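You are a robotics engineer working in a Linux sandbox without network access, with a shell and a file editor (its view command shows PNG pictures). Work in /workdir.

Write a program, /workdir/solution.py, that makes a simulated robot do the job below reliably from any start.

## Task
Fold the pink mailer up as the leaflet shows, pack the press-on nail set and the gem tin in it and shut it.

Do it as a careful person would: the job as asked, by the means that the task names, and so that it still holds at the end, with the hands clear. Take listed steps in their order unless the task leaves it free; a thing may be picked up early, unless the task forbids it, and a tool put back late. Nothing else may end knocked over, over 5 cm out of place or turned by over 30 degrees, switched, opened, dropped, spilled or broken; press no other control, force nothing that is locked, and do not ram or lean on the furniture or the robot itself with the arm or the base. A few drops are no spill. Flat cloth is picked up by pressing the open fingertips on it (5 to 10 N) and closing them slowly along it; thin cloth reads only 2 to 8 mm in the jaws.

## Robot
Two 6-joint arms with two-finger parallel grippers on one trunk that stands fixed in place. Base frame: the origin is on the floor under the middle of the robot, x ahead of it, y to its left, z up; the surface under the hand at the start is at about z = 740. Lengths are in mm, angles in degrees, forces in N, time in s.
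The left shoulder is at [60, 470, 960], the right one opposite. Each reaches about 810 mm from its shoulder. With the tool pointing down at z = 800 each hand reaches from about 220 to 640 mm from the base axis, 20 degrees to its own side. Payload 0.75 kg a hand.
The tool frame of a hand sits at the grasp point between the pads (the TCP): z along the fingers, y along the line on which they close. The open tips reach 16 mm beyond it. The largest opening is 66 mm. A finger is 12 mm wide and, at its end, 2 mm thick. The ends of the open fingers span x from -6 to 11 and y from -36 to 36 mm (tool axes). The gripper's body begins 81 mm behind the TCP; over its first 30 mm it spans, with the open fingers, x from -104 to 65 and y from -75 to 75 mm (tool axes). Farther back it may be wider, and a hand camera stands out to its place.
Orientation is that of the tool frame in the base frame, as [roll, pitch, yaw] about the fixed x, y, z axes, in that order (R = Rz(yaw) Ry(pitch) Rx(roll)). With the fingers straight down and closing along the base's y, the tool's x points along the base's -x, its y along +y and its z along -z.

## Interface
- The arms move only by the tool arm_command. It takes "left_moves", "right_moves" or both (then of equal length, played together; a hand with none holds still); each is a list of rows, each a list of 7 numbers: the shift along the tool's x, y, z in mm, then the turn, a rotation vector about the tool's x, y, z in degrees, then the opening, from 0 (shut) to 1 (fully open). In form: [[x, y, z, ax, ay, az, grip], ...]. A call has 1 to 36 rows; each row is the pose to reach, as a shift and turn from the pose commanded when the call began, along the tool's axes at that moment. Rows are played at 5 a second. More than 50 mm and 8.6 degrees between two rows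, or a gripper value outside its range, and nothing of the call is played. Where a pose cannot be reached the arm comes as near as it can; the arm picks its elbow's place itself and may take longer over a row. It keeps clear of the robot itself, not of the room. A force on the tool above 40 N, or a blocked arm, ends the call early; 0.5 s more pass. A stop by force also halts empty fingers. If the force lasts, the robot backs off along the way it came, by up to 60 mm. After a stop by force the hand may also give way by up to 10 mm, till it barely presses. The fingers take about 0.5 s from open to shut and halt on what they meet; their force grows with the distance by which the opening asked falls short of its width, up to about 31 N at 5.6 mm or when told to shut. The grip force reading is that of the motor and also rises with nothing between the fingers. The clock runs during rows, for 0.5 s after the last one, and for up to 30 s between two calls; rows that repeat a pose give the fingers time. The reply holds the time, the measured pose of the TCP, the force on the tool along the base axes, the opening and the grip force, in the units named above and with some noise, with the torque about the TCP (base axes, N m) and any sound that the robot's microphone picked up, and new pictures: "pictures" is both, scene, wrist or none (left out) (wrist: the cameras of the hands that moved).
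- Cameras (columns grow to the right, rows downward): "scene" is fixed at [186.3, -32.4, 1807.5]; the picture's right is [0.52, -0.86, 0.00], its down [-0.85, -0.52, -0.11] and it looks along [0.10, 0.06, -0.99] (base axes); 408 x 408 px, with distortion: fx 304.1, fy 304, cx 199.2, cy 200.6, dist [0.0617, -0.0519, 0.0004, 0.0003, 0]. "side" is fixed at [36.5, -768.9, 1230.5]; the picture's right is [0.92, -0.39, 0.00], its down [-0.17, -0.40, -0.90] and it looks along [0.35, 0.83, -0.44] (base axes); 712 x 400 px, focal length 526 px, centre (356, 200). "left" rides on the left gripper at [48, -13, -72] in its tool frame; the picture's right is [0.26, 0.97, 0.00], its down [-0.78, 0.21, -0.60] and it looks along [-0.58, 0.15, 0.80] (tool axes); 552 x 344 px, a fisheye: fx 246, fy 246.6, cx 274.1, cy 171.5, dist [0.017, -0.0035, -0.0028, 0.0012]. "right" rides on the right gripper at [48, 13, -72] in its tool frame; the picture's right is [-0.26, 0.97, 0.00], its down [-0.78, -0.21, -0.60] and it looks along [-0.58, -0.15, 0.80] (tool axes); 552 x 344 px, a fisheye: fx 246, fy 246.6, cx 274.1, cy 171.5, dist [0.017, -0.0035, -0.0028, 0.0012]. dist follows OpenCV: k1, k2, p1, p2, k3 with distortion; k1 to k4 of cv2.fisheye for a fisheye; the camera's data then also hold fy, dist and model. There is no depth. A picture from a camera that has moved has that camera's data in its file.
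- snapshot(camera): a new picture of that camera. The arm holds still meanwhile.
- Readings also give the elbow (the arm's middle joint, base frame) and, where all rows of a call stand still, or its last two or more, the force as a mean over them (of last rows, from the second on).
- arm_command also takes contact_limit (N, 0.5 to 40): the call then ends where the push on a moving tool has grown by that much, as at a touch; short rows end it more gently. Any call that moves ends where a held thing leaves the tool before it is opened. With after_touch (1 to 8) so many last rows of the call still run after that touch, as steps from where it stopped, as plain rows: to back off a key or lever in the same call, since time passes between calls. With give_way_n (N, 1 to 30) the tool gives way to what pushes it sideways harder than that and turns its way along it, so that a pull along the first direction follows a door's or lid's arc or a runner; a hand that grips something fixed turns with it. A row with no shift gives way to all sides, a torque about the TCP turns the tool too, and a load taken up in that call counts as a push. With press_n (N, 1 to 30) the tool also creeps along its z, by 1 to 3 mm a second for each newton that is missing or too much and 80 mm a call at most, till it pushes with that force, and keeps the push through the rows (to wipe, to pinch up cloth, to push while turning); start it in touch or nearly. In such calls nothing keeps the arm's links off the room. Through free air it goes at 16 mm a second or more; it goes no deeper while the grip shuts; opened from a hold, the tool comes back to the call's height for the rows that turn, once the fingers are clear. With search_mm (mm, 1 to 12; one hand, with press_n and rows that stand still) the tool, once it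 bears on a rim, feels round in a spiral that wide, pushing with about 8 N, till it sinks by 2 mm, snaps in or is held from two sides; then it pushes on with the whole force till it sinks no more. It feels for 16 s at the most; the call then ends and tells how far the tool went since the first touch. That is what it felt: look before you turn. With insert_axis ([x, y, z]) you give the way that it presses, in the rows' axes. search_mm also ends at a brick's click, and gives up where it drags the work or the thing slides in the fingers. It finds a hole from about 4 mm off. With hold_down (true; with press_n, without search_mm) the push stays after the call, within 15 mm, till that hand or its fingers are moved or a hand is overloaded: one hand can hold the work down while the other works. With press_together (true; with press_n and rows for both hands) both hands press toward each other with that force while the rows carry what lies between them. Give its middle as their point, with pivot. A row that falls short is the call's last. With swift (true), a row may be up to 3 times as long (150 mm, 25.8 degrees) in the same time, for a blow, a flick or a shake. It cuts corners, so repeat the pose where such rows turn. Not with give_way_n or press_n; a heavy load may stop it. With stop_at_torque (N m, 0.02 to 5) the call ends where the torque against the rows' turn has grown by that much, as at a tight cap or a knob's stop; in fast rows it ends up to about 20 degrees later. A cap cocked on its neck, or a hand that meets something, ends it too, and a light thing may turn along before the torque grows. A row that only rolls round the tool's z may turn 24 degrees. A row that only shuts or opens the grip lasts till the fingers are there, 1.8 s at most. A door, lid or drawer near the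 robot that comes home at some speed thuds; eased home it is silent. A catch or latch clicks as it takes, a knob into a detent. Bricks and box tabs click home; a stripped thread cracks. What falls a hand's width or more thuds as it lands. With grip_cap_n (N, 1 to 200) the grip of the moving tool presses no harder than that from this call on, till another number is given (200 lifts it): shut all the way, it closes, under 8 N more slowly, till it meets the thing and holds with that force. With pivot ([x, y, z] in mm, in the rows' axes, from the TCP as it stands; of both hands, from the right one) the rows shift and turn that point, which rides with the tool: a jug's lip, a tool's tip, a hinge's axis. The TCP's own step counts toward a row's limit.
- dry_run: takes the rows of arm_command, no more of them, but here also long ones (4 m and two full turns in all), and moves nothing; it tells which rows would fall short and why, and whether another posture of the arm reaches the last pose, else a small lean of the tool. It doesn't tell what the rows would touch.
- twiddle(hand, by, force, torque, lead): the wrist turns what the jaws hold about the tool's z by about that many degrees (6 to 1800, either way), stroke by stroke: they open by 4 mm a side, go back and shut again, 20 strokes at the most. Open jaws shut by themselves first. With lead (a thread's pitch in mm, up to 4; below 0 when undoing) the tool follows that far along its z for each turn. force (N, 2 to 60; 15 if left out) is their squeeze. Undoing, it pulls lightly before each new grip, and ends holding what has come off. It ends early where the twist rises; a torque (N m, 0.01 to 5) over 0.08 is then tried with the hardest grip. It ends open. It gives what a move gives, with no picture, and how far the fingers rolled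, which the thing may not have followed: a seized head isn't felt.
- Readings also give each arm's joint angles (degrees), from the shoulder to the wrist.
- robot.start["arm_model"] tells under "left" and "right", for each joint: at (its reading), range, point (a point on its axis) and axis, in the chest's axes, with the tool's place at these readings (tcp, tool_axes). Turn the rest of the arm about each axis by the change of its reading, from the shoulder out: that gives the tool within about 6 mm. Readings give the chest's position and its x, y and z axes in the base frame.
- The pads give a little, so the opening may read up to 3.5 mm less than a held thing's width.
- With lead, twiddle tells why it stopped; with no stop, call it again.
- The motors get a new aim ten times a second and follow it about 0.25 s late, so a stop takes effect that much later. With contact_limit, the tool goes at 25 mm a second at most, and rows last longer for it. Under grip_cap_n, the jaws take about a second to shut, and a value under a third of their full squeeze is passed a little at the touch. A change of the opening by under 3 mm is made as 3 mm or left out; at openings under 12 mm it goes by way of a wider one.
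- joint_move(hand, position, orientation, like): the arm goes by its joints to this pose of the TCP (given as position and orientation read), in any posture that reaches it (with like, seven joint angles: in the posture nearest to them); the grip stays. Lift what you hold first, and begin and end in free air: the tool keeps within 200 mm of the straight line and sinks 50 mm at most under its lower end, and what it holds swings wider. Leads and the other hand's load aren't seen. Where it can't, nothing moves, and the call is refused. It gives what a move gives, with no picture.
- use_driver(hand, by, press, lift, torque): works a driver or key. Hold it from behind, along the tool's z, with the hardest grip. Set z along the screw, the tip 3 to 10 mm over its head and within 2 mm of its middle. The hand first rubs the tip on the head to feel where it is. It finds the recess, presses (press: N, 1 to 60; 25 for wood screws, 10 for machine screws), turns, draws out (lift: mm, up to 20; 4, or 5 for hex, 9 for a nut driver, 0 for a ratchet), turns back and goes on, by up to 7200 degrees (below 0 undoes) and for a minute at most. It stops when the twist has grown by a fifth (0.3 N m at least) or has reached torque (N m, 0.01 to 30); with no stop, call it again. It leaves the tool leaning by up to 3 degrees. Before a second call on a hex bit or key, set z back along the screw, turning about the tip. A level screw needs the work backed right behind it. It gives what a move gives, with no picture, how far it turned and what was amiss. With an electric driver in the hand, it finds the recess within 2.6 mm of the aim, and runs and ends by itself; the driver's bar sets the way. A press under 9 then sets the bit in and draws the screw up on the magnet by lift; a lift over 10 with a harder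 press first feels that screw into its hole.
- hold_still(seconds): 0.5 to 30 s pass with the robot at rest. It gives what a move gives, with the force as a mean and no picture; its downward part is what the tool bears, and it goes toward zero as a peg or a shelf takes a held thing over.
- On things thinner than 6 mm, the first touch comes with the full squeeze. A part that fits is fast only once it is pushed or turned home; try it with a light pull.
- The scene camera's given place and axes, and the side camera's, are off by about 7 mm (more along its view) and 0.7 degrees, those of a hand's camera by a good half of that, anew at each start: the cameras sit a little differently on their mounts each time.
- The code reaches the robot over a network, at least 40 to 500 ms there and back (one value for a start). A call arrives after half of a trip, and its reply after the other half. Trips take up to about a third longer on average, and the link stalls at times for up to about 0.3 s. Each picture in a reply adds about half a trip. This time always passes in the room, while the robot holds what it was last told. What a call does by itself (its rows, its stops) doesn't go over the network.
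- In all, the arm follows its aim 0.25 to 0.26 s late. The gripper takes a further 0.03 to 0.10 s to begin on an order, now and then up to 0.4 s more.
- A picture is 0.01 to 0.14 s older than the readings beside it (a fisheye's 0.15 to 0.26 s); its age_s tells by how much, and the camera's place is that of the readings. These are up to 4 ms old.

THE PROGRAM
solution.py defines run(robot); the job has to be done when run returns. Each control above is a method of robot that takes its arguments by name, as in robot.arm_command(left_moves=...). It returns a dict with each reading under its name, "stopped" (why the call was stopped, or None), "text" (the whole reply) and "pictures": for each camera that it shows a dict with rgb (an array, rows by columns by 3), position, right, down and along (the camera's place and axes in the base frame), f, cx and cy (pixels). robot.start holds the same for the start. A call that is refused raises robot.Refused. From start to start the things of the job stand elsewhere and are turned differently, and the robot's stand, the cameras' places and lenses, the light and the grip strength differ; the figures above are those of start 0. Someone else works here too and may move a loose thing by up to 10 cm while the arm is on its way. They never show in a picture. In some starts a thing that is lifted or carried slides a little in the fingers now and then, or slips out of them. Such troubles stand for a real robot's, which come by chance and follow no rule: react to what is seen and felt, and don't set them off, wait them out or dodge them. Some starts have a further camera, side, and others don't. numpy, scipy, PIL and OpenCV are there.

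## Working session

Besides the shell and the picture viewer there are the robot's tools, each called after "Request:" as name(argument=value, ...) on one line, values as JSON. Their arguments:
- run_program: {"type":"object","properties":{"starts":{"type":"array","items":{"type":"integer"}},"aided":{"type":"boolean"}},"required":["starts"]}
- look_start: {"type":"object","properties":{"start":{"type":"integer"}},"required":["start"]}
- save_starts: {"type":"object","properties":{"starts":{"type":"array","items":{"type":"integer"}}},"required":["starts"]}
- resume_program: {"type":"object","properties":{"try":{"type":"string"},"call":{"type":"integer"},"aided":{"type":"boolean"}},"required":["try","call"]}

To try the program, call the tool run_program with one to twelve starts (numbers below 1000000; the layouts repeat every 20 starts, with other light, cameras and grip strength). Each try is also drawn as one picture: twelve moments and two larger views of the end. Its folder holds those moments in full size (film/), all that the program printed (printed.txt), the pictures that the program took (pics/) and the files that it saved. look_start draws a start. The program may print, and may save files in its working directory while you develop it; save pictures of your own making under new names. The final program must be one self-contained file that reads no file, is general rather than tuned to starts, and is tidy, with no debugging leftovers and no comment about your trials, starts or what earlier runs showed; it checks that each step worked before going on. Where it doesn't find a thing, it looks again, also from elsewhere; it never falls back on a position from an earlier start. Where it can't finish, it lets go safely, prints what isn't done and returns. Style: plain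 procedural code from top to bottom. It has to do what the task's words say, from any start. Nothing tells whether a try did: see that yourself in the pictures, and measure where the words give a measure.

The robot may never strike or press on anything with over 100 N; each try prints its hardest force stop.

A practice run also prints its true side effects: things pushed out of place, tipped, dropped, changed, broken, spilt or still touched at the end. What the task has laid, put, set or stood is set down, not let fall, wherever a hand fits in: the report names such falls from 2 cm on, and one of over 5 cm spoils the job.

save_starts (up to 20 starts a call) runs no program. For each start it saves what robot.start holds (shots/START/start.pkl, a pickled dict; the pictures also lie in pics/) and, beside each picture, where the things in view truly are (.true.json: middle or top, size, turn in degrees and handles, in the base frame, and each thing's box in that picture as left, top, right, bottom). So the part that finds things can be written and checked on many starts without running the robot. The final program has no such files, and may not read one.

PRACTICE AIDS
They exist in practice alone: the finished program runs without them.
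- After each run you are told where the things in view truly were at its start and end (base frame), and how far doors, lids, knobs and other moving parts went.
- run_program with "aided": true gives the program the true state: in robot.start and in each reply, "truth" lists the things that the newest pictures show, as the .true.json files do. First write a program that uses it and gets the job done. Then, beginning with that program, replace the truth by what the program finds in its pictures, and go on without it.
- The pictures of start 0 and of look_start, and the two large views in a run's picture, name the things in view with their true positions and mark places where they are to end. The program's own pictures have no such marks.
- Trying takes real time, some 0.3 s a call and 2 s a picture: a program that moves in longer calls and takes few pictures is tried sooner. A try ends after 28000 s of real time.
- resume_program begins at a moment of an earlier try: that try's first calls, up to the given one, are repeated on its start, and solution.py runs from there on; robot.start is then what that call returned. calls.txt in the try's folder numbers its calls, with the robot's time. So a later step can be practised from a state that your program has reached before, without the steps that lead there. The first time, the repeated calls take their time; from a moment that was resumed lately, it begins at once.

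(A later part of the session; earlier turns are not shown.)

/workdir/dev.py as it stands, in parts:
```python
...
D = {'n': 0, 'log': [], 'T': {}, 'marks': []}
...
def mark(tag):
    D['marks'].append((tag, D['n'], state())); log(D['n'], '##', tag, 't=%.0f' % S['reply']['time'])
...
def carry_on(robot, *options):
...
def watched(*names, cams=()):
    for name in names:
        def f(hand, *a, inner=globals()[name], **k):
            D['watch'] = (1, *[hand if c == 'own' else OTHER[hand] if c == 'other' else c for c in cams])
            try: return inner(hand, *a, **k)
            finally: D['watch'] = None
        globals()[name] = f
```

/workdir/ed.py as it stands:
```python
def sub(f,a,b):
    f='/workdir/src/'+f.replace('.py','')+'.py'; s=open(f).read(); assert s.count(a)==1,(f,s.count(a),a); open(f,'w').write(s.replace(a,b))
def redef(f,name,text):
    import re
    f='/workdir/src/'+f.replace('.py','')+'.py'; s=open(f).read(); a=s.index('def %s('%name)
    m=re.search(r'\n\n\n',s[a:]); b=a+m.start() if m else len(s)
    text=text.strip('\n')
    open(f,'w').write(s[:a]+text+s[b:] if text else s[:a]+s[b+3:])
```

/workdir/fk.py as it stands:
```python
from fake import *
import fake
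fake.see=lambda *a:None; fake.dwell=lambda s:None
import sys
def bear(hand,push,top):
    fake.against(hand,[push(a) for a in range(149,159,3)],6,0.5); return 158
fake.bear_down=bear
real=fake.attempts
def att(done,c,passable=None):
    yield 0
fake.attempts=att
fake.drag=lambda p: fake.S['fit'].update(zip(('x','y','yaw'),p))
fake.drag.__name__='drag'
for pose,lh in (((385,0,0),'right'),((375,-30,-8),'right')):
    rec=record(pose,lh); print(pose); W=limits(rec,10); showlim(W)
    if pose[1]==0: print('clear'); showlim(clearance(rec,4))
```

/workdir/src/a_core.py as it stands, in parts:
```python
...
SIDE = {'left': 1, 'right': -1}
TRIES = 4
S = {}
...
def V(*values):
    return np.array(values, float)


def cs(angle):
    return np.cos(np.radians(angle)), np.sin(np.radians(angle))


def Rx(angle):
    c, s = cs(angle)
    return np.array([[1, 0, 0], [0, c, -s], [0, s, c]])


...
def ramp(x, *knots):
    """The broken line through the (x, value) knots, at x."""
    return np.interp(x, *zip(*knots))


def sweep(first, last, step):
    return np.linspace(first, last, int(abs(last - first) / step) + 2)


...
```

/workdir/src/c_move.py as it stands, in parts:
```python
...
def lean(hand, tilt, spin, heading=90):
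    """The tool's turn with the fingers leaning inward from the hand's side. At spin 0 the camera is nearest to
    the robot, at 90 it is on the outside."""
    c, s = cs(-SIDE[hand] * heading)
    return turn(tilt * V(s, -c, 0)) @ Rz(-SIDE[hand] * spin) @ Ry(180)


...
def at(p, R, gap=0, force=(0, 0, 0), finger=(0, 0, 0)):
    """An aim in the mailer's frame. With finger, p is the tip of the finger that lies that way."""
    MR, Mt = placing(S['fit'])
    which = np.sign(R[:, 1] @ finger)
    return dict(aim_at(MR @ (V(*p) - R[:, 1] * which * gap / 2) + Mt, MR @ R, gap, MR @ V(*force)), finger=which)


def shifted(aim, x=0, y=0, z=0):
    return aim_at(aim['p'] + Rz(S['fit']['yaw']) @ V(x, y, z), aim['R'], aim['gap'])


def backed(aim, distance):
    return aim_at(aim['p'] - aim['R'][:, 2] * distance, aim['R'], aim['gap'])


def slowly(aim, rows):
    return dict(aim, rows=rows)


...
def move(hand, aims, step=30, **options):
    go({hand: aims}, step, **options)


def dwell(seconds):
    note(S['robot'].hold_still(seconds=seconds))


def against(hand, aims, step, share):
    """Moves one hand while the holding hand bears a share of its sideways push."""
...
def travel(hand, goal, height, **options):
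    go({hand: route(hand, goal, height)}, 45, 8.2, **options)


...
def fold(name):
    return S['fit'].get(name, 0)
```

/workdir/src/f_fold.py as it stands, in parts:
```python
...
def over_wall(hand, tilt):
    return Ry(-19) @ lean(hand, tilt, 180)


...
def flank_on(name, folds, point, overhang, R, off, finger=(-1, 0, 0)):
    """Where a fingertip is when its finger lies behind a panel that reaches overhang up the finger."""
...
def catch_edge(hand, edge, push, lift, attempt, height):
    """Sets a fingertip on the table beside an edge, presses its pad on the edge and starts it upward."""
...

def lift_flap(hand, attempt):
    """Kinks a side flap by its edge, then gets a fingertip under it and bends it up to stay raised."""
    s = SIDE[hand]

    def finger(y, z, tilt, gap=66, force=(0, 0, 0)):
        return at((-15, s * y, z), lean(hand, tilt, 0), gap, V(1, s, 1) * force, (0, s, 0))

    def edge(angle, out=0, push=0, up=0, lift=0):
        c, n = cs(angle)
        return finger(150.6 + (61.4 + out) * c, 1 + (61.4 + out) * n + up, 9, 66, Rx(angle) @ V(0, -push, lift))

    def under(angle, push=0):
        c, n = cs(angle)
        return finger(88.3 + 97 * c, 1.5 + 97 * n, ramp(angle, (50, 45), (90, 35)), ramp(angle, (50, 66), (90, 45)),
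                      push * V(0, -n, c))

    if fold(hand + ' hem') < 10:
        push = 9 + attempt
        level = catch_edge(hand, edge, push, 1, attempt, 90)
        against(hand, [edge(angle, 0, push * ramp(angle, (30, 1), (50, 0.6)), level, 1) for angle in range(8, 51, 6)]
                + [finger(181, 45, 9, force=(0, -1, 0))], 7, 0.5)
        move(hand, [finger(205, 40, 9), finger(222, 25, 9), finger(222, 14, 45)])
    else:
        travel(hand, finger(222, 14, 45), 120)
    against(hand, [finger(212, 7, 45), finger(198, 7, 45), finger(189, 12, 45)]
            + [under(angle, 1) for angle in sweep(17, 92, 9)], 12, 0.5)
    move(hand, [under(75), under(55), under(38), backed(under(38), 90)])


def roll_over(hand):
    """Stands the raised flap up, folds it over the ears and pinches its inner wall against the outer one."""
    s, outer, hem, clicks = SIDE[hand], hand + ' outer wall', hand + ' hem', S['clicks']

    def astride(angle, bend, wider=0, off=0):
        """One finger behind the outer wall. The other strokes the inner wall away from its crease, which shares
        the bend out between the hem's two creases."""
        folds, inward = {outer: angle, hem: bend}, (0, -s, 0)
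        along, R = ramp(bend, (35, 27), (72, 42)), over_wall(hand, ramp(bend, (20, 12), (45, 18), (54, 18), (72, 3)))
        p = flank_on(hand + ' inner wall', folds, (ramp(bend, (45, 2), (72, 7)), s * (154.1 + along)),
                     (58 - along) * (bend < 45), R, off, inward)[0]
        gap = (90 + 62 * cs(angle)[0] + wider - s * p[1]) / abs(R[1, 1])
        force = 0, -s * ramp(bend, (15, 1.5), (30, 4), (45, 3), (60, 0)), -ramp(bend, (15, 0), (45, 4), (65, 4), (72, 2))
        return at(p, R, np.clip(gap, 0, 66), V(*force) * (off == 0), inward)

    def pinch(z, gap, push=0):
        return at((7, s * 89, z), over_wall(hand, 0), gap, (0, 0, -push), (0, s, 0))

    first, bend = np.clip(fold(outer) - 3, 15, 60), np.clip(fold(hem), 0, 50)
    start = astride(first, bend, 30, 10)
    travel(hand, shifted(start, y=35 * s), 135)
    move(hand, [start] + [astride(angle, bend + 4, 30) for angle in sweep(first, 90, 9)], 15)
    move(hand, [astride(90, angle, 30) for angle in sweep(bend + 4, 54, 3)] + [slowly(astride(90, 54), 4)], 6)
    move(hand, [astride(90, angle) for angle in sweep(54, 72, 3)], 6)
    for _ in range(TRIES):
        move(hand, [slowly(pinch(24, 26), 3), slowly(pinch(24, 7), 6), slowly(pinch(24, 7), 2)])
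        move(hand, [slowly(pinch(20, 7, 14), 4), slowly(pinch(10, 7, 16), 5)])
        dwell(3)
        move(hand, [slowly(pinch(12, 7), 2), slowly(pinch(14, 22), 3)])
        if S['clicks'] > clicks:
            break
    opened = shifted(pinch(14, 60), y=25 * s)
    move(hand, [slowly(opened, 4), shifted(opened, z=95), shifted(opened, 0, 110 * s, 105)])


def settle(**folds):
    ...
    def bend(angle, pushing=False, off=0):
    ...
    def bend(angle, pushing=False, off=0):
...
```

```bash
cd /workdir && ./lgw 081 269
```

```text
resume 079_start0 244
269 see sl (398 1 1)e(1.1 4.2 0.7) rbe=97/100 d0.01
273 w L(-15 188 21) e(-0 1 1) F(1 -1 3) |
277 w L(-20 190 3) e(-5 3 2) F(-3 4 21) |
281 w L(-19 178 7) e(-4 -1 -1) F(0 6 -6) |
285 w L(-17 158 49) e(-2 10 -1) F(-13 16 8) | lwt=21 liw=28
289 w L(-15 199 38) e(0 1 0) F(2 -1 4) | lwt=6 liw=10
293 w L(-15 69 109) e(-0 3 -2) F(-6 8 2) | low=79 lwt=14 liw=18
297 w L(-15 206 147) e(-0 1 -1) F(7 -3 -3) | low=79 lwt=8 liw=11
300 see sl (398 1 1)e(1.4 4.2 0.7) low=38/38 lwt=9/8 liw=9/11 rbe=97/100 d0.01
306 see sl (399 2 1)e(1.3 4.1 0.7) low=38/38 lwt=9/8 liw=9/11 rbe=97/100 d0.01
310 w L(2 227 39) e(-0 3 1) F(2 1 4) | low=38 lwt=8 liw=11
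314 w L(3 102 89) e(-0 2 -1) F(-5 9 2) | low=88 lwt=12 liw=16
318 w L(4 74 44) e(-2 5 -6) F(-5 8 4) | low=89 lwt=91 liw=25
322 w L(7 74 28) e(-1 1 -1) F(-5 8 4) | low=89 lwt=98 liw=45
326 w L(8 86 26) e(1 0 2) F(0 -3 -2) | low=90 lwt=69 liw=111
327 heard: click
330 w L(9 85 18) e(2 -0 8) F(-4 5 28) | low=90 lwt=82 liw=98
335 w L(10 83 12) e(3 5 -2) F(-6 9 3) | low=90 lwt=86 liw=93
339 w L(9 197 118) e(2 3 -1) F(5 -7 -4) | low=90 lwt=86 liw=93
342 see sl (400 3 1)e(0.8 4.9 0.7) f=88/91 lfe=98/90 lbe=98/90 low=88/90 lwt=75/86 liw=75/93 rbe=97/100 d0.02
350 see slr (400 3 1)e(1.2 3.9 0.7) lfe=98/90 lbe=98/89 low=88/90 lwt=73/94 liw=73/85 rbe=97/100 d0.01
350 ## fold_side right t=830
355 see sr (401 1 1)e(0.8 4.1 0.9) l=3/-0 lwt=90/94 liw=90/85 rbe=97/100 d0.01
359 w R(-17 -183 22) e(-2 3 2) F(1 3 3) |
363 w R(-19 -186 3) e(-4 -0 2) F(-1 -3 19) |
367 w R(-20 -178 6) e(-5 1 -2) F(0 -8 -6) |
371 w R(-16 -151 51) e(-1 -2 0) F(-9 -10 3) | row=3 rwt=14 riw=43
375 w R(-17 -195 39) e(-2 3 2) F(2 2 3) | riw=18
379 w R(-17 -66 111) e(-2 1 -0) F(-8 -7 1) | row=80 rwt=6 riw=28
383 w R(-18 -204 147) e(-3 1 -1) F(8 4 -5) | row=80 rwt=6 riw=19
386 see sr (401 1 1)e(0.7 4.0 0.9) l=3/-0 lwt=90/94 liw=90/85 rbe=97/100 row=37/80 rwt=11/6 riw=11/19 d0.02
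392 see sr (402 2 1)e(0.9 4.8 0.5) l=3/-0 lwt=90/94 liw=90/85 rbe=97/100 row=38/80 rwt=9/1 riw=9/19 d0.01
396 w R(0 -223 37) e(-2 2 0) F(2 0 3) | row=37 riw=19
400 w R(0 -99 90) e(-3 1 0) F(-5 -9 1) | row=90 rwt=4 riw=24
404 w R(2 -71 46) e(-4 -2 -4) F(-5 -10 4) | row=89 rwt=11 riw=103
408 w R(5 -74 28) e(-2 -1 -1) F(-5 -9 3) | row=90 rwt=11 riw=131
412 w R(7 -86 26) e(-0 -0 2) F(3 6 -2) | row=90 rwt=51 riw=125
416 w R(5 -87 7) e(-2 -2 -3) F(2 2 16) | row=90 rwt=60 riw=119
421 w R(5 -81 12) e(-2 -3 -2) F(-6 -11 2) | row=90 rwt=48 riw=120
425 w R(4 -86 18) e(-3 -0 -6) F(8 11 -8) | row=90 rwt=58 riw=121
429 w R(5 -87 10) e(-2 -1 0) F(-2 -3 20) | row=90 rwt=61 riw=119
434 w R(7 -79 14) e(-0 -1 0) F(-3 -4 4) | row=90 rwt=48 riw=115
438 w R(4 -84 19) e(-3 1 -5) F(7 10 -9) | row=90 rwt=58 riw=121
442 w R(5 -85 11) e(-2 1 1) F(-2 -1 20) | row=90 rwt=61 riw=118
447 w R(6 -79 15) e(-1 -1 1) F(-7 -10 2) | row=89 rwt=51 riw=114
451 w R(5 -84 20) e(-2 2 -4) F(8 13 -8) | row=90 rwt=58 riw=121
455 w R(5 -85 12) e(-2 1 2) F(-1 -1 22) | row=90 rwt=61 riw=118
460 w R(6 -78 14) e(-1 -0 -0) F(-7 -9 3) | row=89 rwt=52 riw=114
464 w R(7 -193 119) e(-0 1 0) F(6 8 -3) | row=89 rwt=36 riw=74
467 see sr (404 5 -1)e(0.5 7.1 0.5) lwt=90/95 liw=90/84 rfe=98/90 rbe=97/90 row=46/89 rwt=48/36 riw=48/74 d0.01
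471 w R(3 -174 74) e(-2 1 1) F(1 1 2) | row=52 rwt=36 riw=74
475 w R(0 -82 45) e(-6 -2 -6) F(-5 -9 2) | row=63 rwt=36 riw=74
479 w R(0 -77 43) e(-5 -8 -7) F(-9 -15 7) | row=72 rwt=-15 riw=121
483 w R(-0 -72 28) e(-8 1 -1) F(-9 -12 7) | row=81 rwt=-4 riw=125
487 w R(-1 -71 26) e(-8 14 2) F(6 14 -0) | row=82 rwt=-3 riw=126
491 w R(-0 -71 24) e(-7 14 14) F(-9 -5 30) | row=83 rwt=-3 riw=128
496 w R(-1 -71 16) e(-8 7 2) F(-8 -8 5) | row=86 rwt=-2 riw=133
500 w R(-5 -75 17) e(-12 10 -7) F(7 17 -6) | row=86 rwt=-3 riw=133
504 w R(-5 -77 13) e(-12 9 3) F(-6 -3 22) | row=87 riw=134
509 w R(-3 -76 11) e(-10 2 -3) F(-10 -13 5) | row=88 riw=136
513 w R(-4 -79 15) e(-11 7 -9) F(9 18 -7) | row=88 riw=136
517 w R(-5 -80 10) e(-12 6 -0) F(-6 -4 23) | row=88 riw=137
522 w R(-3 -79 10) e(-10 -1 -4) F(-10 -14 3) | row=89 riw=138
526 w R(-3 -80 14) e(-10 5 -10) F(10 20 -6) | row=89 rwt=2 riw=138
530 w R(-6 -83 5) e(-13 3 -5) F(-3 1 20) | row=90 rwt=3 riw=140
535 w R(-2 -83 6) e(-9 -5 -8) F(-8 -14 2) | row=90 rwt=5 riw=141
539 w R(7 -194 119) e(0 -0 -0) F(7 7 -2) | row=90 rwt=6 riw=85
542 see sr (402 -1 1)e(0.7 7.2 0.2) TILT2 l=3/-0 lwt=90/95 liw=90/84 rfe=98/90 rbe=97/90 row=40/90 rwt=90/6 riw=90/85 d0.02
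546 w R(4 -179 71) e(-2 1 2) F(0 2 3) | row=52 rwt=6 riw=85
550 w R(3 -82 45) e(-4 -2 -2) F(-5 -8 4) | row=72 rwt=13 riw=106
554 w R(2 -75 45) e(-4 -6 -5) F(-8 -13 8) | row=77 rwt=-16 riw=132
558 w R(5 -64 44) e(-2 9 15) F(-11 -13 18) | row=85 rwt=-12 riw=128
562 w R(5 -64 44) e(-2 22 20) F(4 13 8) | row=85 rwt=-11 riw=129
563 STOP row 9 (right hand): the force on the tool passed its limit at 40 N 
579 see slr (411 29 -2)e(0.7 5.9 0.2) l=3/-0 lwt=90/95 liw=90/84 rbe=97/89 row=39/52 rwt=89/-2 riw=89/85 d0.02
584 see sr (411 28 -2)e(0.7 5.3 0.3) l=3/-0 lwt=90/95 liw=90/84 rbe=97/89 row=41/52 rwt=85/-2 riw=85/85 d0.02
588 w R(7 -180 72) e(2 -1 3) F(2 1 3) | row=52 rwt=-2 riw=85
592 w R(7 -82 44) e(0 -2 -3) F(-5 -10 6) | row=74 rwt=12 riw=108
596 w R(7 -77 44) e(1 -8 -6) F(-7 -13 5) | row=80 rwt=-2 riw=122
600 w R(10 -76 27) e(3 -4 -2) F(-6 -12 4) | row=88 rwt=17 riw=126
604 w R(11 -86 25) e(4 -1 1) F(0 3 -3) | row=90 rwt=53 riw=124
608 w R(9 -89 3) e(2 -3 -7) F(2 6 14) | row=90 rwt=60 riw=119
613 w R(10 -82 12) e(3 -4 -2) F(-7 -13 2) | row=90 rwt=45 riw=120
617 w R(9 -84 20) e(2 1 -4) F(8 14 -8) | row=90 rwt=58 riw=122
621 w R(9 -86 10) e(2 -0 0) F(-2 -1 19) | row=90 rwt=61 riw=119
626 w R(10 -80 15) e(3 -2 1) F(-6 -10 2) | row=90 rwt=47 riw=118
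630 w R(8 -84 21) e(1 2 -3) F(7 14 -1) | row=90 rwt=58 riw=122
634 w R(9 -84 12) e(2 1 2) F(-1 1 20) | row=90 rwt=61 riw=119
639 w R(10 -79 15) e(3 -1 1) F(-7 -10 3) | row=90 rwt=48 riw=118
643 w R(8 -83 21) e(1 2 -3) F(7 15 -1) | row=90 rwt=58 riw=122
647 w R(9 -84 15) e(2 2 5) F(-1 2 23) | row=90 rwt=61 riw=119
652 w R(11 -79 15) e(4 -1 1) F(-6 -11 3) | row=90 rwt=48 riw=118
656 w R(10 -194 120) e(3 0 1) F(6 9 -2) | row=90 rwt=34 riw=85
659 see sr (412 32 -3)e(0.9 5.6 0.3) l=3/-0 lwt=90/95 liw=90/84 rfe=98/90 rbe=97/90 row=47/90 rwt=88/34 riw=88/85 d0.00
663 w R(7 -172 74) e(2 0 2) F(3 1 3) | row=52 rwt=34 riw=85
667 w R(6 -84 41) e(-1 -4 -6) F(-5 -11 2) | row=59 rwt=30 riw=85
671 w R(6 -78 43) e(0 -8 -7) F(-8 -15 7) | row=71 rwt=-12 riw=119
675 w R(6 -72 29) e(-1 1 0) F(-7 -12 6) | row=80 rwt=-3 riw=123
679 w R(5 -73 28) e(-2 13 4) F(5 12 -5) | row=80 rwt=-2 riw=123
683 w R(4 -73 12) e(-3 13 2) F(-1 4 13) | row=81 riw=123
688 w R(3 -74 14) e(-4 4 0) F(-8 -11 4) | row=82 riw=124
692 w R(1 -77 19) e(-6 8 -5) F(8 19 -9) | row=81 rwt=-2 riw=124
696 w R(1 -80 9) e(-6 6 -1) F(-1 4 18) | row=82 rwt=-2 riw=125
701 w R(3 -78 11) e(-4 0 -3) F(-10 -14 2) | row=83 rwt=-3 riw=128
705 w R(1 -81 14) e(-6 5 -10) F(8 20 -12) | row=83 rwt=-4 riw=127
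709 w R(0 -81 5) e(-7 4 -5) F(-2 4 15) | row=84 rwt=-3 riw=128
714 w R(3 -80 8) e(-4 -2 -6) F(-8 -13 2) | row=84 rwt=-3 riw=129
718 w R(2 -82 13) e(-5 4 -11) F(9 21 -13) | row=83 rwt=-2 riw=127
722 w R(0 -83 4) e(-7 3 -6) F(-1 2 13) | low=89 lwt=95 liw=84 row=84 rwt=-2 riw=129
727 w R(2 -81 7) e(-5 -3 -7) F(-9 -14 1) | row=84 rwt=-2 riw=129
731 w R(10 -194 119) e(3 -0 -0) F(6 9 -2) | row=84 rwt=3 riw=85
734 see sr (410 25 -1)e(1.1 8.5 0.6) TILT2 lwt=90/95 liw=90/84 rfe=98/89 rbe=97/89 row=43/84 rwt=37/3 riw=37/85 d0.02
738 w R(4 -188 76) e(1 0 3) F(2 0 3) | row=52 rwt=3 riw=85
742 w R(2 -85 61) e(-4 2 -3) F(-5 -9 2) | row=72 rwt=13 riw=97
746 w R(3 -78 40) e(-2 -9 -11) F(-7 -13 2) | row=67 rwt=-5 riw=99
750 w R(3 -70 32) e(-4 3 2) F(-9 -12 9) | row=79 rwt=-4 riw=99
754 w R(4 -78 29) e(-3 7 5) F(2 10 2) | row=72 rwt=6 riw=99
758 w R(6 -87 7) e(-1 -1 -3) F(-3 -2 18) | row=64 rwt=8 riw=111
763 w R(7 -78 13) e(-0 -0 -1) F(-6 -11 3) | row=72 rwt=7 riw=103
767 w R(7 -86 18) e(0 -0 -6) F(7 13 -0) | row=61 rwt=8 riw=109
771 w R(5 -91 4) e(-2 -5 -6) F(-5 -6 16) | row=60 rwt=8 riw=110
776 w R(7 -79 13) e(0 -1 -1) F(-8 -11 2) | row=71 rwt=7 riw=100
780 w R(8 -86 19) e(1 -1 -5) F(6 12 -2) | row=61 rwt=8 riw=105
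784 w R(7 -91 3) e(-0 -6 -7) F(-4 -8 18) | row=59 rwt=8 riw=111
789 w R(8 -80 12) e(1 -2 -2) F(-7 -12 2) | row=69 rwt=7 riw=100
793 w R(9 -86 19) e(2 -1 -5) F(7 12 -2) | row=60 rwt=8 riw=106
797 w R(6 -92 3) e(-1 -6 -7) F(-4 -7 17) | row=58 rwt=8 riw=111
802 w R(9 -81 12) e(2 -3 -2) F(-7 -12 3) | row=68 rwt=7 riw=100
806 w R(10 -196 120) e(3 -2 1) F(6 8 -3) | row=68 rwt=7 riw=85
809 see sr (413 30 -2)e(-0.1 5.6 0.2) lwt=90/95 liw=90/84 rbe=97/100 row=42/68 rwt=91/7 riw=91/85 d0.01
813 w R(8 -178 73) e(3 -0 2) F(1 2 2) | row=52 rwt=7 riw=85
817 w R(8 -82 46) e(1 -2 -1) F(-6 -9 6) | row=73 rwt=15 riw=104
821 w R(8 -77 46) e(2 -7 -4) F(-7 -15 6) | row=76 rwt=-10 riw=127
825 w R(12 -67 47) e(5 5 17) F(-10 -17 20) | row=85 rwt=-10 riw=127
829 w R(12 -68 47) e(5 18 23) F(4 11 8) | row=88 rwt=-12 riw=128
830 STOP row 9 (right hand): the force on the tool passed its limit at 40 N 
846 see slr (414 46 -3)e(1.8 5.4 0.8) lwt=90/94 liw=90/85 row=42/52 rwt=91/6 riw=91/85 d0.01
851 see sr (414 46 -3)e(0.7 4.8 0.8) lwt=90/95 liw=90/85 row=44/52 rwt=43/6 riw=43/85 d0.01
855 w R(5 -183 75) e(1 -1 0) F(2 0 4) | row=52 rwt=6 riw=85
859 w R(2 -84 52) e(-3 -1 -5) F(-5 -10 4) | row=74 rwt=12 riw=101
863 w R(7 -76 46) e(1 -6 -4) F(-9 -17 8) | row=76 rwt=-10 riw=127
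867 w R(12 -66 46) e(5 7 17) F(-7 -14 16) | row=85 rwt=-10 riw=127
871 w R(12 -67 47) e(5 19 23) F(7 14 7) | row=87 rwt=-11 riw=129
872 STOP row 9 (right hand): the force on the tool passed its limit at 40 N 
888 see slr (416 63 -5)e(1.4 5.1 0.2) lwt=90/94 liw=90/85 rfe=98/91 rbe=97/91 row=44/52 rwt=48/6 riw=48/85 d0.01
893 see sr (416 62 -5)e(0.3 4.3 0.2) lwt=90/94 liw=90/85 rfe=98/91 rbe=97/91 row=45/52 rwt=42/6 riw=42/85 d0.01
897 w R(5 -181 77) e(1 -0 2) F(2 1 4) | row=52 rwt=6 riw=85
901 w R(2 -83 52) e(-4 -0 -5) F(-5 -9 3) | row=73 rwt=12 riw=101
905 w R(6 -75 46) e(0 -5 -5) F(-7 -18 8) | row=76 rwt=-9 riw=126
909 w R(11 -66 45) e(4 7 16) F(-6 -13 15) | row=86 rwt=-13 riw=130
913 w R(11 -68 45) e(4 18 21) F(6 14 5) | row=87 rwt=-11 riw=132
914 STOP row 9 (right hand): the force on the tool passed its limit at 40 N 
930 see slr (414 78 -7)e(1.4 6.3 0.8) lwt=90/94 liw=90/85 rfe=98/92 rbe=97/92 row=43/52 rwt=48/6 riw=48/85 d0.01
PRINT The job is not finished: the hands keep being stopped (row 9 (right hand): the force on the tool passed its limit at 40 N 
```

```bash
cd /workdir && cat > e1.py <<'EOF'
from ed import *
redef('f_fold','lift_flap','''
def lift_flap(hand, attempt):
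    """Raises a side flap by its edge, then gets a fingertip under it and bends it up to stay raised."""
    s = SIDE[hand]

    def finger(angle, radius, tilt, up=0, push=0, lift=0):
        p = V(-15, 88.3, 1 + up) + Rx(angle) @ V(0, radius, 0)
        return at(p * V(1, s, 1), lean(hand, tilt, 0), ramp(angle, (50, 66), (90, 45)),
                  Rx(angle) @ V(0, -push, lift) * V(1, s, 1), (0, s, 0))

    def edge(angle, out=0, push=0, up=0, lift=0):
        return finger(angle, 123.7 + out, 9, up, push, lift)

    def under(angle, lift=0):
        return finger(angle, ramp(angle, (3, 110), (7, 101), (17, 97)), ramp(angle, (50, 45), (90, 35)), lift=lift)

    if fold(hand + ' outer wall') + fold(hand + ' hem') < 8:
        push = 9 + attempt
        level = catch_edge(hand, edge, push, 1, attempt, 90)
        against(hand, [edge(angle, 0, push, level, 1.5) for angle in range(4, 45, 3)], 7, 0.5)
        move(hand, [edge(34, -4), edge(24, 3), edge(14, 13), finger(6, 135, 45)], 20)
    else:
        travel(hand, finger(6, 135, 45), 120)
    against(hand, [finger(3, 124, 45), under(3), under(7)] + [under(angle, 1) for angle in sweep(17, 92, 9)], 12, 0.5)
    move(hand, [under(75), under(55), under(38), backed(under(38), 90)])
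''')
redef('f_fold','roll_over','''
def roll_over(hand):
    """Stands the raised flap up, folds it over the ears and pinches its inner wall against the outer one."""
    s, outer, hem, clicks = SIDE[hand], hand + ' outer wall', hand + ' hem', S['clicks']

    def astride(angle, bend, along, inward=0, down=0, wider=30, off=0):
        """One finger behind the outer wall, the other on the inner wall, so far along it from its crease."""
        folds, R = {outer: angle, hem: bend}, over_wall(hand, ramp(bend, (20, 12), (45, 18), (54, 18), (72, 3)))
        p = flank_on(hand + ' inner wall', folds, (ramp(bend, (45, 2), (72, 7)), s * (154.1 + along)),
                     (58 - along) * (bend < 45), R, off, (0, -s, 0))[0]
        gap = (90 + 62 * cs(angle)[0] + wider - s * p[1]) / abs(R[1, 1])
        return at(p, R, np.clip(gap, 0, 66), (0, -s * inward, -down), (0, -s, 0))

    def pinch(z, gap, push=0):
        return at((7, s * 89, z), over_wall(hand, 0), gap, (0, 0, -push), (0, s, 0))

    first, bent = np.clip(fold(outer) - 3, 15, 60), np.clip(fold(hem), 0, 50)
    start = astride(first, bent, 24, off=10)
    travel(hand, shifted(start, y=35 * s), 135)
    move(hand, [start] + [astride(angle, bent + 4, 24, 1.5) for angle in sweep(first, 90, 9)], 15)

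    # The crease that yields first takes nearly all the bend. A push close to the creases makes it the upper one.
    stroke = (14, 14, 6, 3), (20, 11, 9, 7), (28, 12, 6, 6), (36, 17, 4, 4), (45, 24, 2, 3), (54, 30, 1, 2)
    move(hand, [astride(90, *step) for step in stroke if step[0] > bent], 4)
    move(hand, [slowly(astride(90, 54, 30, 0, 2, 0), 4), astride(90, 63, 36, 0, 2, 0), astride(90, 72, 42, 0, 2, 0)], 6)
    for _ in range(TRIES):
        move(hand, [slowly(pinch(24, 26), 3), slowly(pinch(24, 7), 6), slowly(pinch(24, 7), 2)])
        move(hand, [slowly(pinch(20, 7, 12), 4), slowly(pinch(12, 7, 14), 5)])
        dwell(3)
        move(hand, [slowly(pinch(14, 7), 2), slowly(pinch(16, 22), 3)])
        if S['clicks'] > clicks:
            break
    opened = shifted(pinch(16, 60), y=25 * s)
    move(hand, [slowly(opened, 4), shifted(opened, z=95), shifted(opened, 0, 110 * s, 105)])
''')
EOF
python3 e1.py; python3 fk.py | grep -E 'fold_side|^\(|clear'
cat > x2.py <<'EOF'
def main(robot):
    watched('lift_flap','roll_over',cams=('own','other'))
    D['until']='pack nail set'
    global TRIES
    real_roll=roll_over
    def once(hand):
        c=S['clicks']; real_roll(hand)
        if S['clicks']==c: D['fails']=D.get('fails',0)+1
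        if D.get('fails',0)>1: mark('stop'); raise KeyboardInterrupt
    globals()['roll_over']=once
    carry_on(robot,('079_start0',244),('079_start13',252),('079_start7',249),('079_start18',271),('079_start9',301))
EOF
./mk x2.py
```

```text
(385, 0, 0)
clear
   fold_side l l item 6 lift_flap
   fold_side r r item 6 lift_flap
(375, -30, -8)
```

Request:
resume_program(try="079_start0", call=244, aided=true)

```text
start 0: the program ran to its end; ended at 1040 s after 270 calls; force stops 1, the hardest at 40 N; side effects: none; picture: runs/082_start0/film.png
truly, at the start (base frame, mm): pink mailer middle [415.0, 143.0, 741.0], turned -91.0 degrees; press-on nail set middle [307.0, -295.0, 748.0], turned -49.0 degrees; pink mailer inside top [419.0, 143.0, 743.0], turned -91.0 degrees; gem tin middle [323.0, 345.0, 748.0], turned -101.0 degrees; pink mailer left inner wall middle [417.0, 326.0, 741.0], turned to -0.0 degrees (shut 90.0, open 0.0); pink mailer left wall top middle [417.0, 294.0, 741.0], turned to -0.0 degrees (shut 90.0, open 0.0); pink mailer left outer wall middle [416.0, 261.0, 741.0], turned to -0.0 degrees (shut 90.0, open 0.0); pink mailer left front ear middle [337.0, 251.0, 741.0], turned to -0.0 degrees (shut 90.0, open 0.0); pink mailer left back ear middle [496.0, 249.0, 741.0], turned to 0.0 degrees (shut 90.0, open 0.0); pink mailer front wall middle [334.0, 144.0, 741.0], turned to 0.0 degrees (shut 90.0, open 0.0); pink mailer right front ear middle [333.0, 37.0, 741.0], turned to -0.0 degrees (shut 90.0, open 0.0); pink mailer left lid wing middle [577.0, 239.0, 741.0], turned to 0.0 degrees (shut 90.0, open 0.0); pink mailer back wall middle [496.0, 142.0, 741.0], turned to -0.0 degrees (shut 90.0, open 0.0);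 pink mailer right inner wall middle [412.0, -40.0, 741.0], turned to -0.0 degrees (shut 90.0, open 0.0); pink mailer right wall top middle [412.0, -8.0, 741.0], turned to -0.0 degrees (shut 90.0, open 0.0); pink mailer right outer wall middle [413.0, 25.0, 741.0], turned to -0.0 degrees (shut 90.0, open 0.0)
truly, at the end (base frame, mm): pink mailer middle [398.0, -18.0, 741.0], turned -87.0 degrees; press-on nail set middle [307.0, -321.0, 748.0], turned -49.0 degrees; pink mailer inside top [402.0, -17.0, 743.0], turned -87.0 degrees; gem tin middle [323.0, 345.0, 748.0], turned -101.0 degrees; pink mailer right lid wing middle [455.0, -114.0, 851.0], turned to -1.2 degrees (shut 90.0, open 0.0); pink mailer left lid wing middle [446.0, 83.0, 851.0], turned to 0.7 degrees (shut 90.0, open 0.0); pink mailer right wall top middle [402.0, -103.0, 800.0], turned to 94.1 degrees (shut 90.0, open 0.0); pink mailer left wall top middle [394.0, 68.0, 800.0], turned to 94.5 degrees (shut 90.0, open 0.0); pink mailer right outer wall middle [402.0, -106.0, 771.0], turned to 89.6 degrees (shut 90.0, open 0.0); pink mailer left outer wall middle [394.0, 71.0, 771.0], turned to 89.6 degrees (shut 90.0, open 0.0); pink mailer right inner wall middle [401.0, -99.0, 771.0], turned to 85.2 degrees (shut 90.0, open 0.0); pink mailer right back ear middle [431.0, -101.0, 770.0], turned to 89.6 degrees (shut 90.0, open 0.0); pink mailer right front ear middle [373.0, -104.0, 769.0], turned to 89.7 degrees (shut 90.0, open 0.0); pink mailer left inner wall middle [394.0, 64.0, 771.0], turned to 84.8 degrees (shut 90.0, open 0.0); pink mailer left back ear middle [423.0, 69.0, 770.0], turned to 89.7 degrees (shut 90.0, open 0.0); pink mailer left front ear middle [365.0, 66.0, 769.0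], turned to 89.7 degrees (shut 90.0, open 0.0)
truly, parts that move: pink mailer left inner wall turns from 90 (shut) to 0 (open) degrees: -0 at the start, -1.6 to 111.4 on the way, 84.8 at the end; pink mailer left wall top turns from 90 (shut) to 0 (open) degrees: -0 at the start, -0 to 94.8 on the way, 94.5 at the end; pink mailer left outer wall turns from 90 (shut) to 0 (open) degrees: -0 at the start, -0 to 90.5 on the way, 89.6 at the end; pink mailer left front ear turns from 90 (shut) to 0 (open) degrees: -0 at the start, -0 to 98.8 on the way, 89.7 at the end; pink mailer left back ear turns from 90 (shut) to 0 (open) degrees: 0 at the start, 0 to 100.2 on the way, 89.7 at the end; pink mailer front wall turns from 90 (shut) to 0 (open) degrees: 0 at the start, 0 to 92.7 on the way, 90.6 at the end; pink mailer right front ear turns from 90 (shut) to 0 (open) degrees: -0 at the start, -0 to 100.2 on the way, 89.7 at the end; pink mailer left lid wing turns from 90 (shut) to 0 (open) degrees: 0 at the start, 0 to 0.8 on the way, 0.7 at the end
```

```bash
cd /workdir && ./lgw 082 269
```

```text
resume 079_start0 244
269 see sl (398 1 1)e(2.0 4.2 0.7) rbe=97/100 d0.01
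273 w L(-16 188 21) e(-1 2 1) F(1 -1 3) |
277 w L(-18 190 3) e(-3 4 2) F(-1 2 21) |
281 w L(-18 177 7) e(-3 -2 -2) F(2 4 -6) | low=2
285 w L(-23 136 87) e(-8 -10 -2) F(-0 2 -5) | lwt=3 liw=-2
289 w L(-15 200 39) e(0 1 1) F(1 -1 4) | lwt=3 liw=-2
293 w L(-16 68 110) e(-1 2 -1) F(-6 7 1) | lwt=3 liw=-2
297 w L(-15 207 147) e(0 2 -1) F(7 -3 -3) | lwt=3 liw=-2
300 see sl (398 1 1)e(1.1 4.2 0.8) low=3/0 lwt=-2/3 liw=-2/-2 rbe=97/100 d0.01
304 w L(-15 191 21) e(0 2 1) F(1 -1 3) | lwt=3 liw=-2
308 w L(-18 193 3) e(-3 4 2) F(-2 1 21) | lwt=3 liw=-2
312 w L(-19 177 7) e(-4 -3 -2) F(1 6 -6) | lwt=5
316 w L(-20 140 85) e(-5 -6 -4) F(1 2 -5) | low=28 lwt=22 liw=12
320 w L(-16 200 39) e(-1 1 0) F(-0 -1 3) | low=7 lwt=7
324 w L(-15 69 109) e(0 2 -2) F(-6 8 1) | low=83 lwt=14 liw=5
328 w L(-15 206 146) e(-0 1 -1) F(8 -3 -4) | low=83 lwt=8
331 see sl (398 1 1)e(1.0 3.9 0.9) low=39/39 lwt=6/8 liw=6/1 rbe=96/100 d0.01
337 see sl (399 2 1)e(1.7 3.9 -0.1) low=40/39 lwt=4/8 liw=4/1 rbe=97/100 d0.01
341 w L(1 226 27) e(-1 1 1) F(1 -1 4) | low=39 lwt=8
345 w L(2 105 88) e(-1 2 -1) F(-5 8 2) | low=87 lwt=12 liw=4
349 w L(9 84 54) e(2 -1 5) F(-9 10 12) | low=90 lwt=69 liw=24
350 STOP row 9 (left hand): the force on the tool passed its limit at 40 N 
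366 see slr (393 -12 4)e(0.2 3.7 0.3) low=45/50 lwt=7/37 rbe=97/100 d0.02
371 see sl (395 -12 4)e(1.6 3.3 0.2) low=51/50 lwt=24/37 liw=24/10 rbe=97/100 d0.01
375 w L(4 190 76) e(2 1 1) F(1 0 3) | low=50 lwt=37 liw=10
379 w L(5 94 77) e(1 1 0) F(-4 9 3) | low=89 lwt=43 liw=10
383 w L(8 81 55) e(1 -4 6) F(-6 8 11) | low=90 lwt=69 liw=24
387 w L(9 74 28) e(2 1 -1) F(-4 8 4) | low=88 lwt=90 liw=53
391 w L(10 85 26) e(3 -1 2) F(3 -8 -1) | low=90 lwt=69 liw=111
392 heard: click
395 w L(10 84 25) e(3 -1 13) F(-8 7 31) | low=90 lwt=81 liw=100
400 w L(10 81 16) e(3 3 -0) F(-5 9 3) | low=90 lwt=83 liw=97
404 w L(10 195 122) e(3 1 1) F(4 -8 -3) | low=90 lwt=83 liw=97
407 see sl (397 -12 3)e(1.4 4.4 0.4) f=88/91 lfe=98/90 lbe=98/90 low=88/90 lwt=75/83 liw=75/97 rbe=97/100 d0.02
415 see slr (397 -11 3)e(1.3 4.6 0.4) lfe=98/90 lbe=98/90 low=88/90 lwt=73/95 liw=73/85 rbe=97/100 d0.01
415 ## fold_side right t=914
420 see sr (397 -13 4)e(0.4 4.0 0.6) l=3/-0 lwt=90/95 liw=90/85 rbe=97/100 d0.01
424 w R(-14 -184 22) e(1 2 1) F(1 1 3) |
428 w R(-16 -186 3) e(-1 0 2) F(-5 -2 15) |
432 w R(-16 -178 6) e(-1 1 -2) F(4 -6 -6) | row=2
436 w R(-20 -136 85) e(-5 10 -3) F(1 -3 -6) | row=26 rwt=26 riw=15
440 w R(-13 -198 41) e(2 2 2) F(2 1 4) | row=7 rwt=10 riw=3
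444 w R(-13 -67 111) e(2 -0 -0) F(-8 -7 2) | row=82 rwt=18 riw=8
448 w R(-14 -205 149) e(1 -0 1) F(8 2 -4) | row=82 rwt=18 riw=4
451 see sr (398 -13 4)e(0.5 4.3 0.7) l=3/-0 lwt=90/94 liw=90/85 rbe=97/100 row=36/82 rwt=10/18 riw=10/4 d0.01
457 see sr (398 -12 3)e(1.2 5.6 0.5) l=4/-0 lwt=90/94 liw=90/85 rbe=97/100 row=38/82 rwt=8/11 riw=8/4 d0.01
461 w R(3 -224 33) e(1 1 2) F(2 2 4) | row=38 rwt=11 riw=4
465 w R(4 -101 88) e(1 1 0) F(-6 -9 1) | row=90 rwt=16 riw=8
469 w R(6 -83 48) e(-1 2 -0) F(-7 -8 5) | row=91 rwt=86 riw=13
473 w R(11 -75 31) e(4 -2 2) F(-6 -9 6) | row=91 rwt=99 riw=40
477 w R(12 -83 28) e(5 2 4) F(7 9 -2) | row=89 rwt=89 riw=76
481 w R(12 -83 28) e(5 2 16) F(-8 -7 32) | row=90 rwt=82 riw=84
486 w R(11 -81 17) e(4 -3 1) F(-1 -2 2) | row=90 rwt=85 riw=79
490 w R(9 -87 20) e(2 -2 -4) F(8 11 -8) | row=90 rwt=71 riw=109
491 heard: click
494 w R(9 -88 13) e(2 -2 1) F(-0 2 18) | row=90 rwt=81 riw=99
499 w R(10 -81 16) e(3 -3 0) F(-6 -9 2) | row=90 rwt=83 riw=96
503 w R(8 -193 122) e(1 1 1) F(8 7 -3) | row=90 rwt=83 riw=96
506 see sr (399 -13 3)e(1.0 5.4 1.1) lwt=90/94 liw=90/85 rfe=98/90 rbe=97/90 row=86/90 rwt=85/83 riw=85/96 d0.00
514 see slr (399 -13 3)e(1.4 5.5 0.0) f=88/91 lwt=90/94 liw=90/85 rfe=98/90 rbe=97/90 row=86/90 rwt=73/94 riw=73/85 d0.01
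514 ## pack nail set t=1039
```

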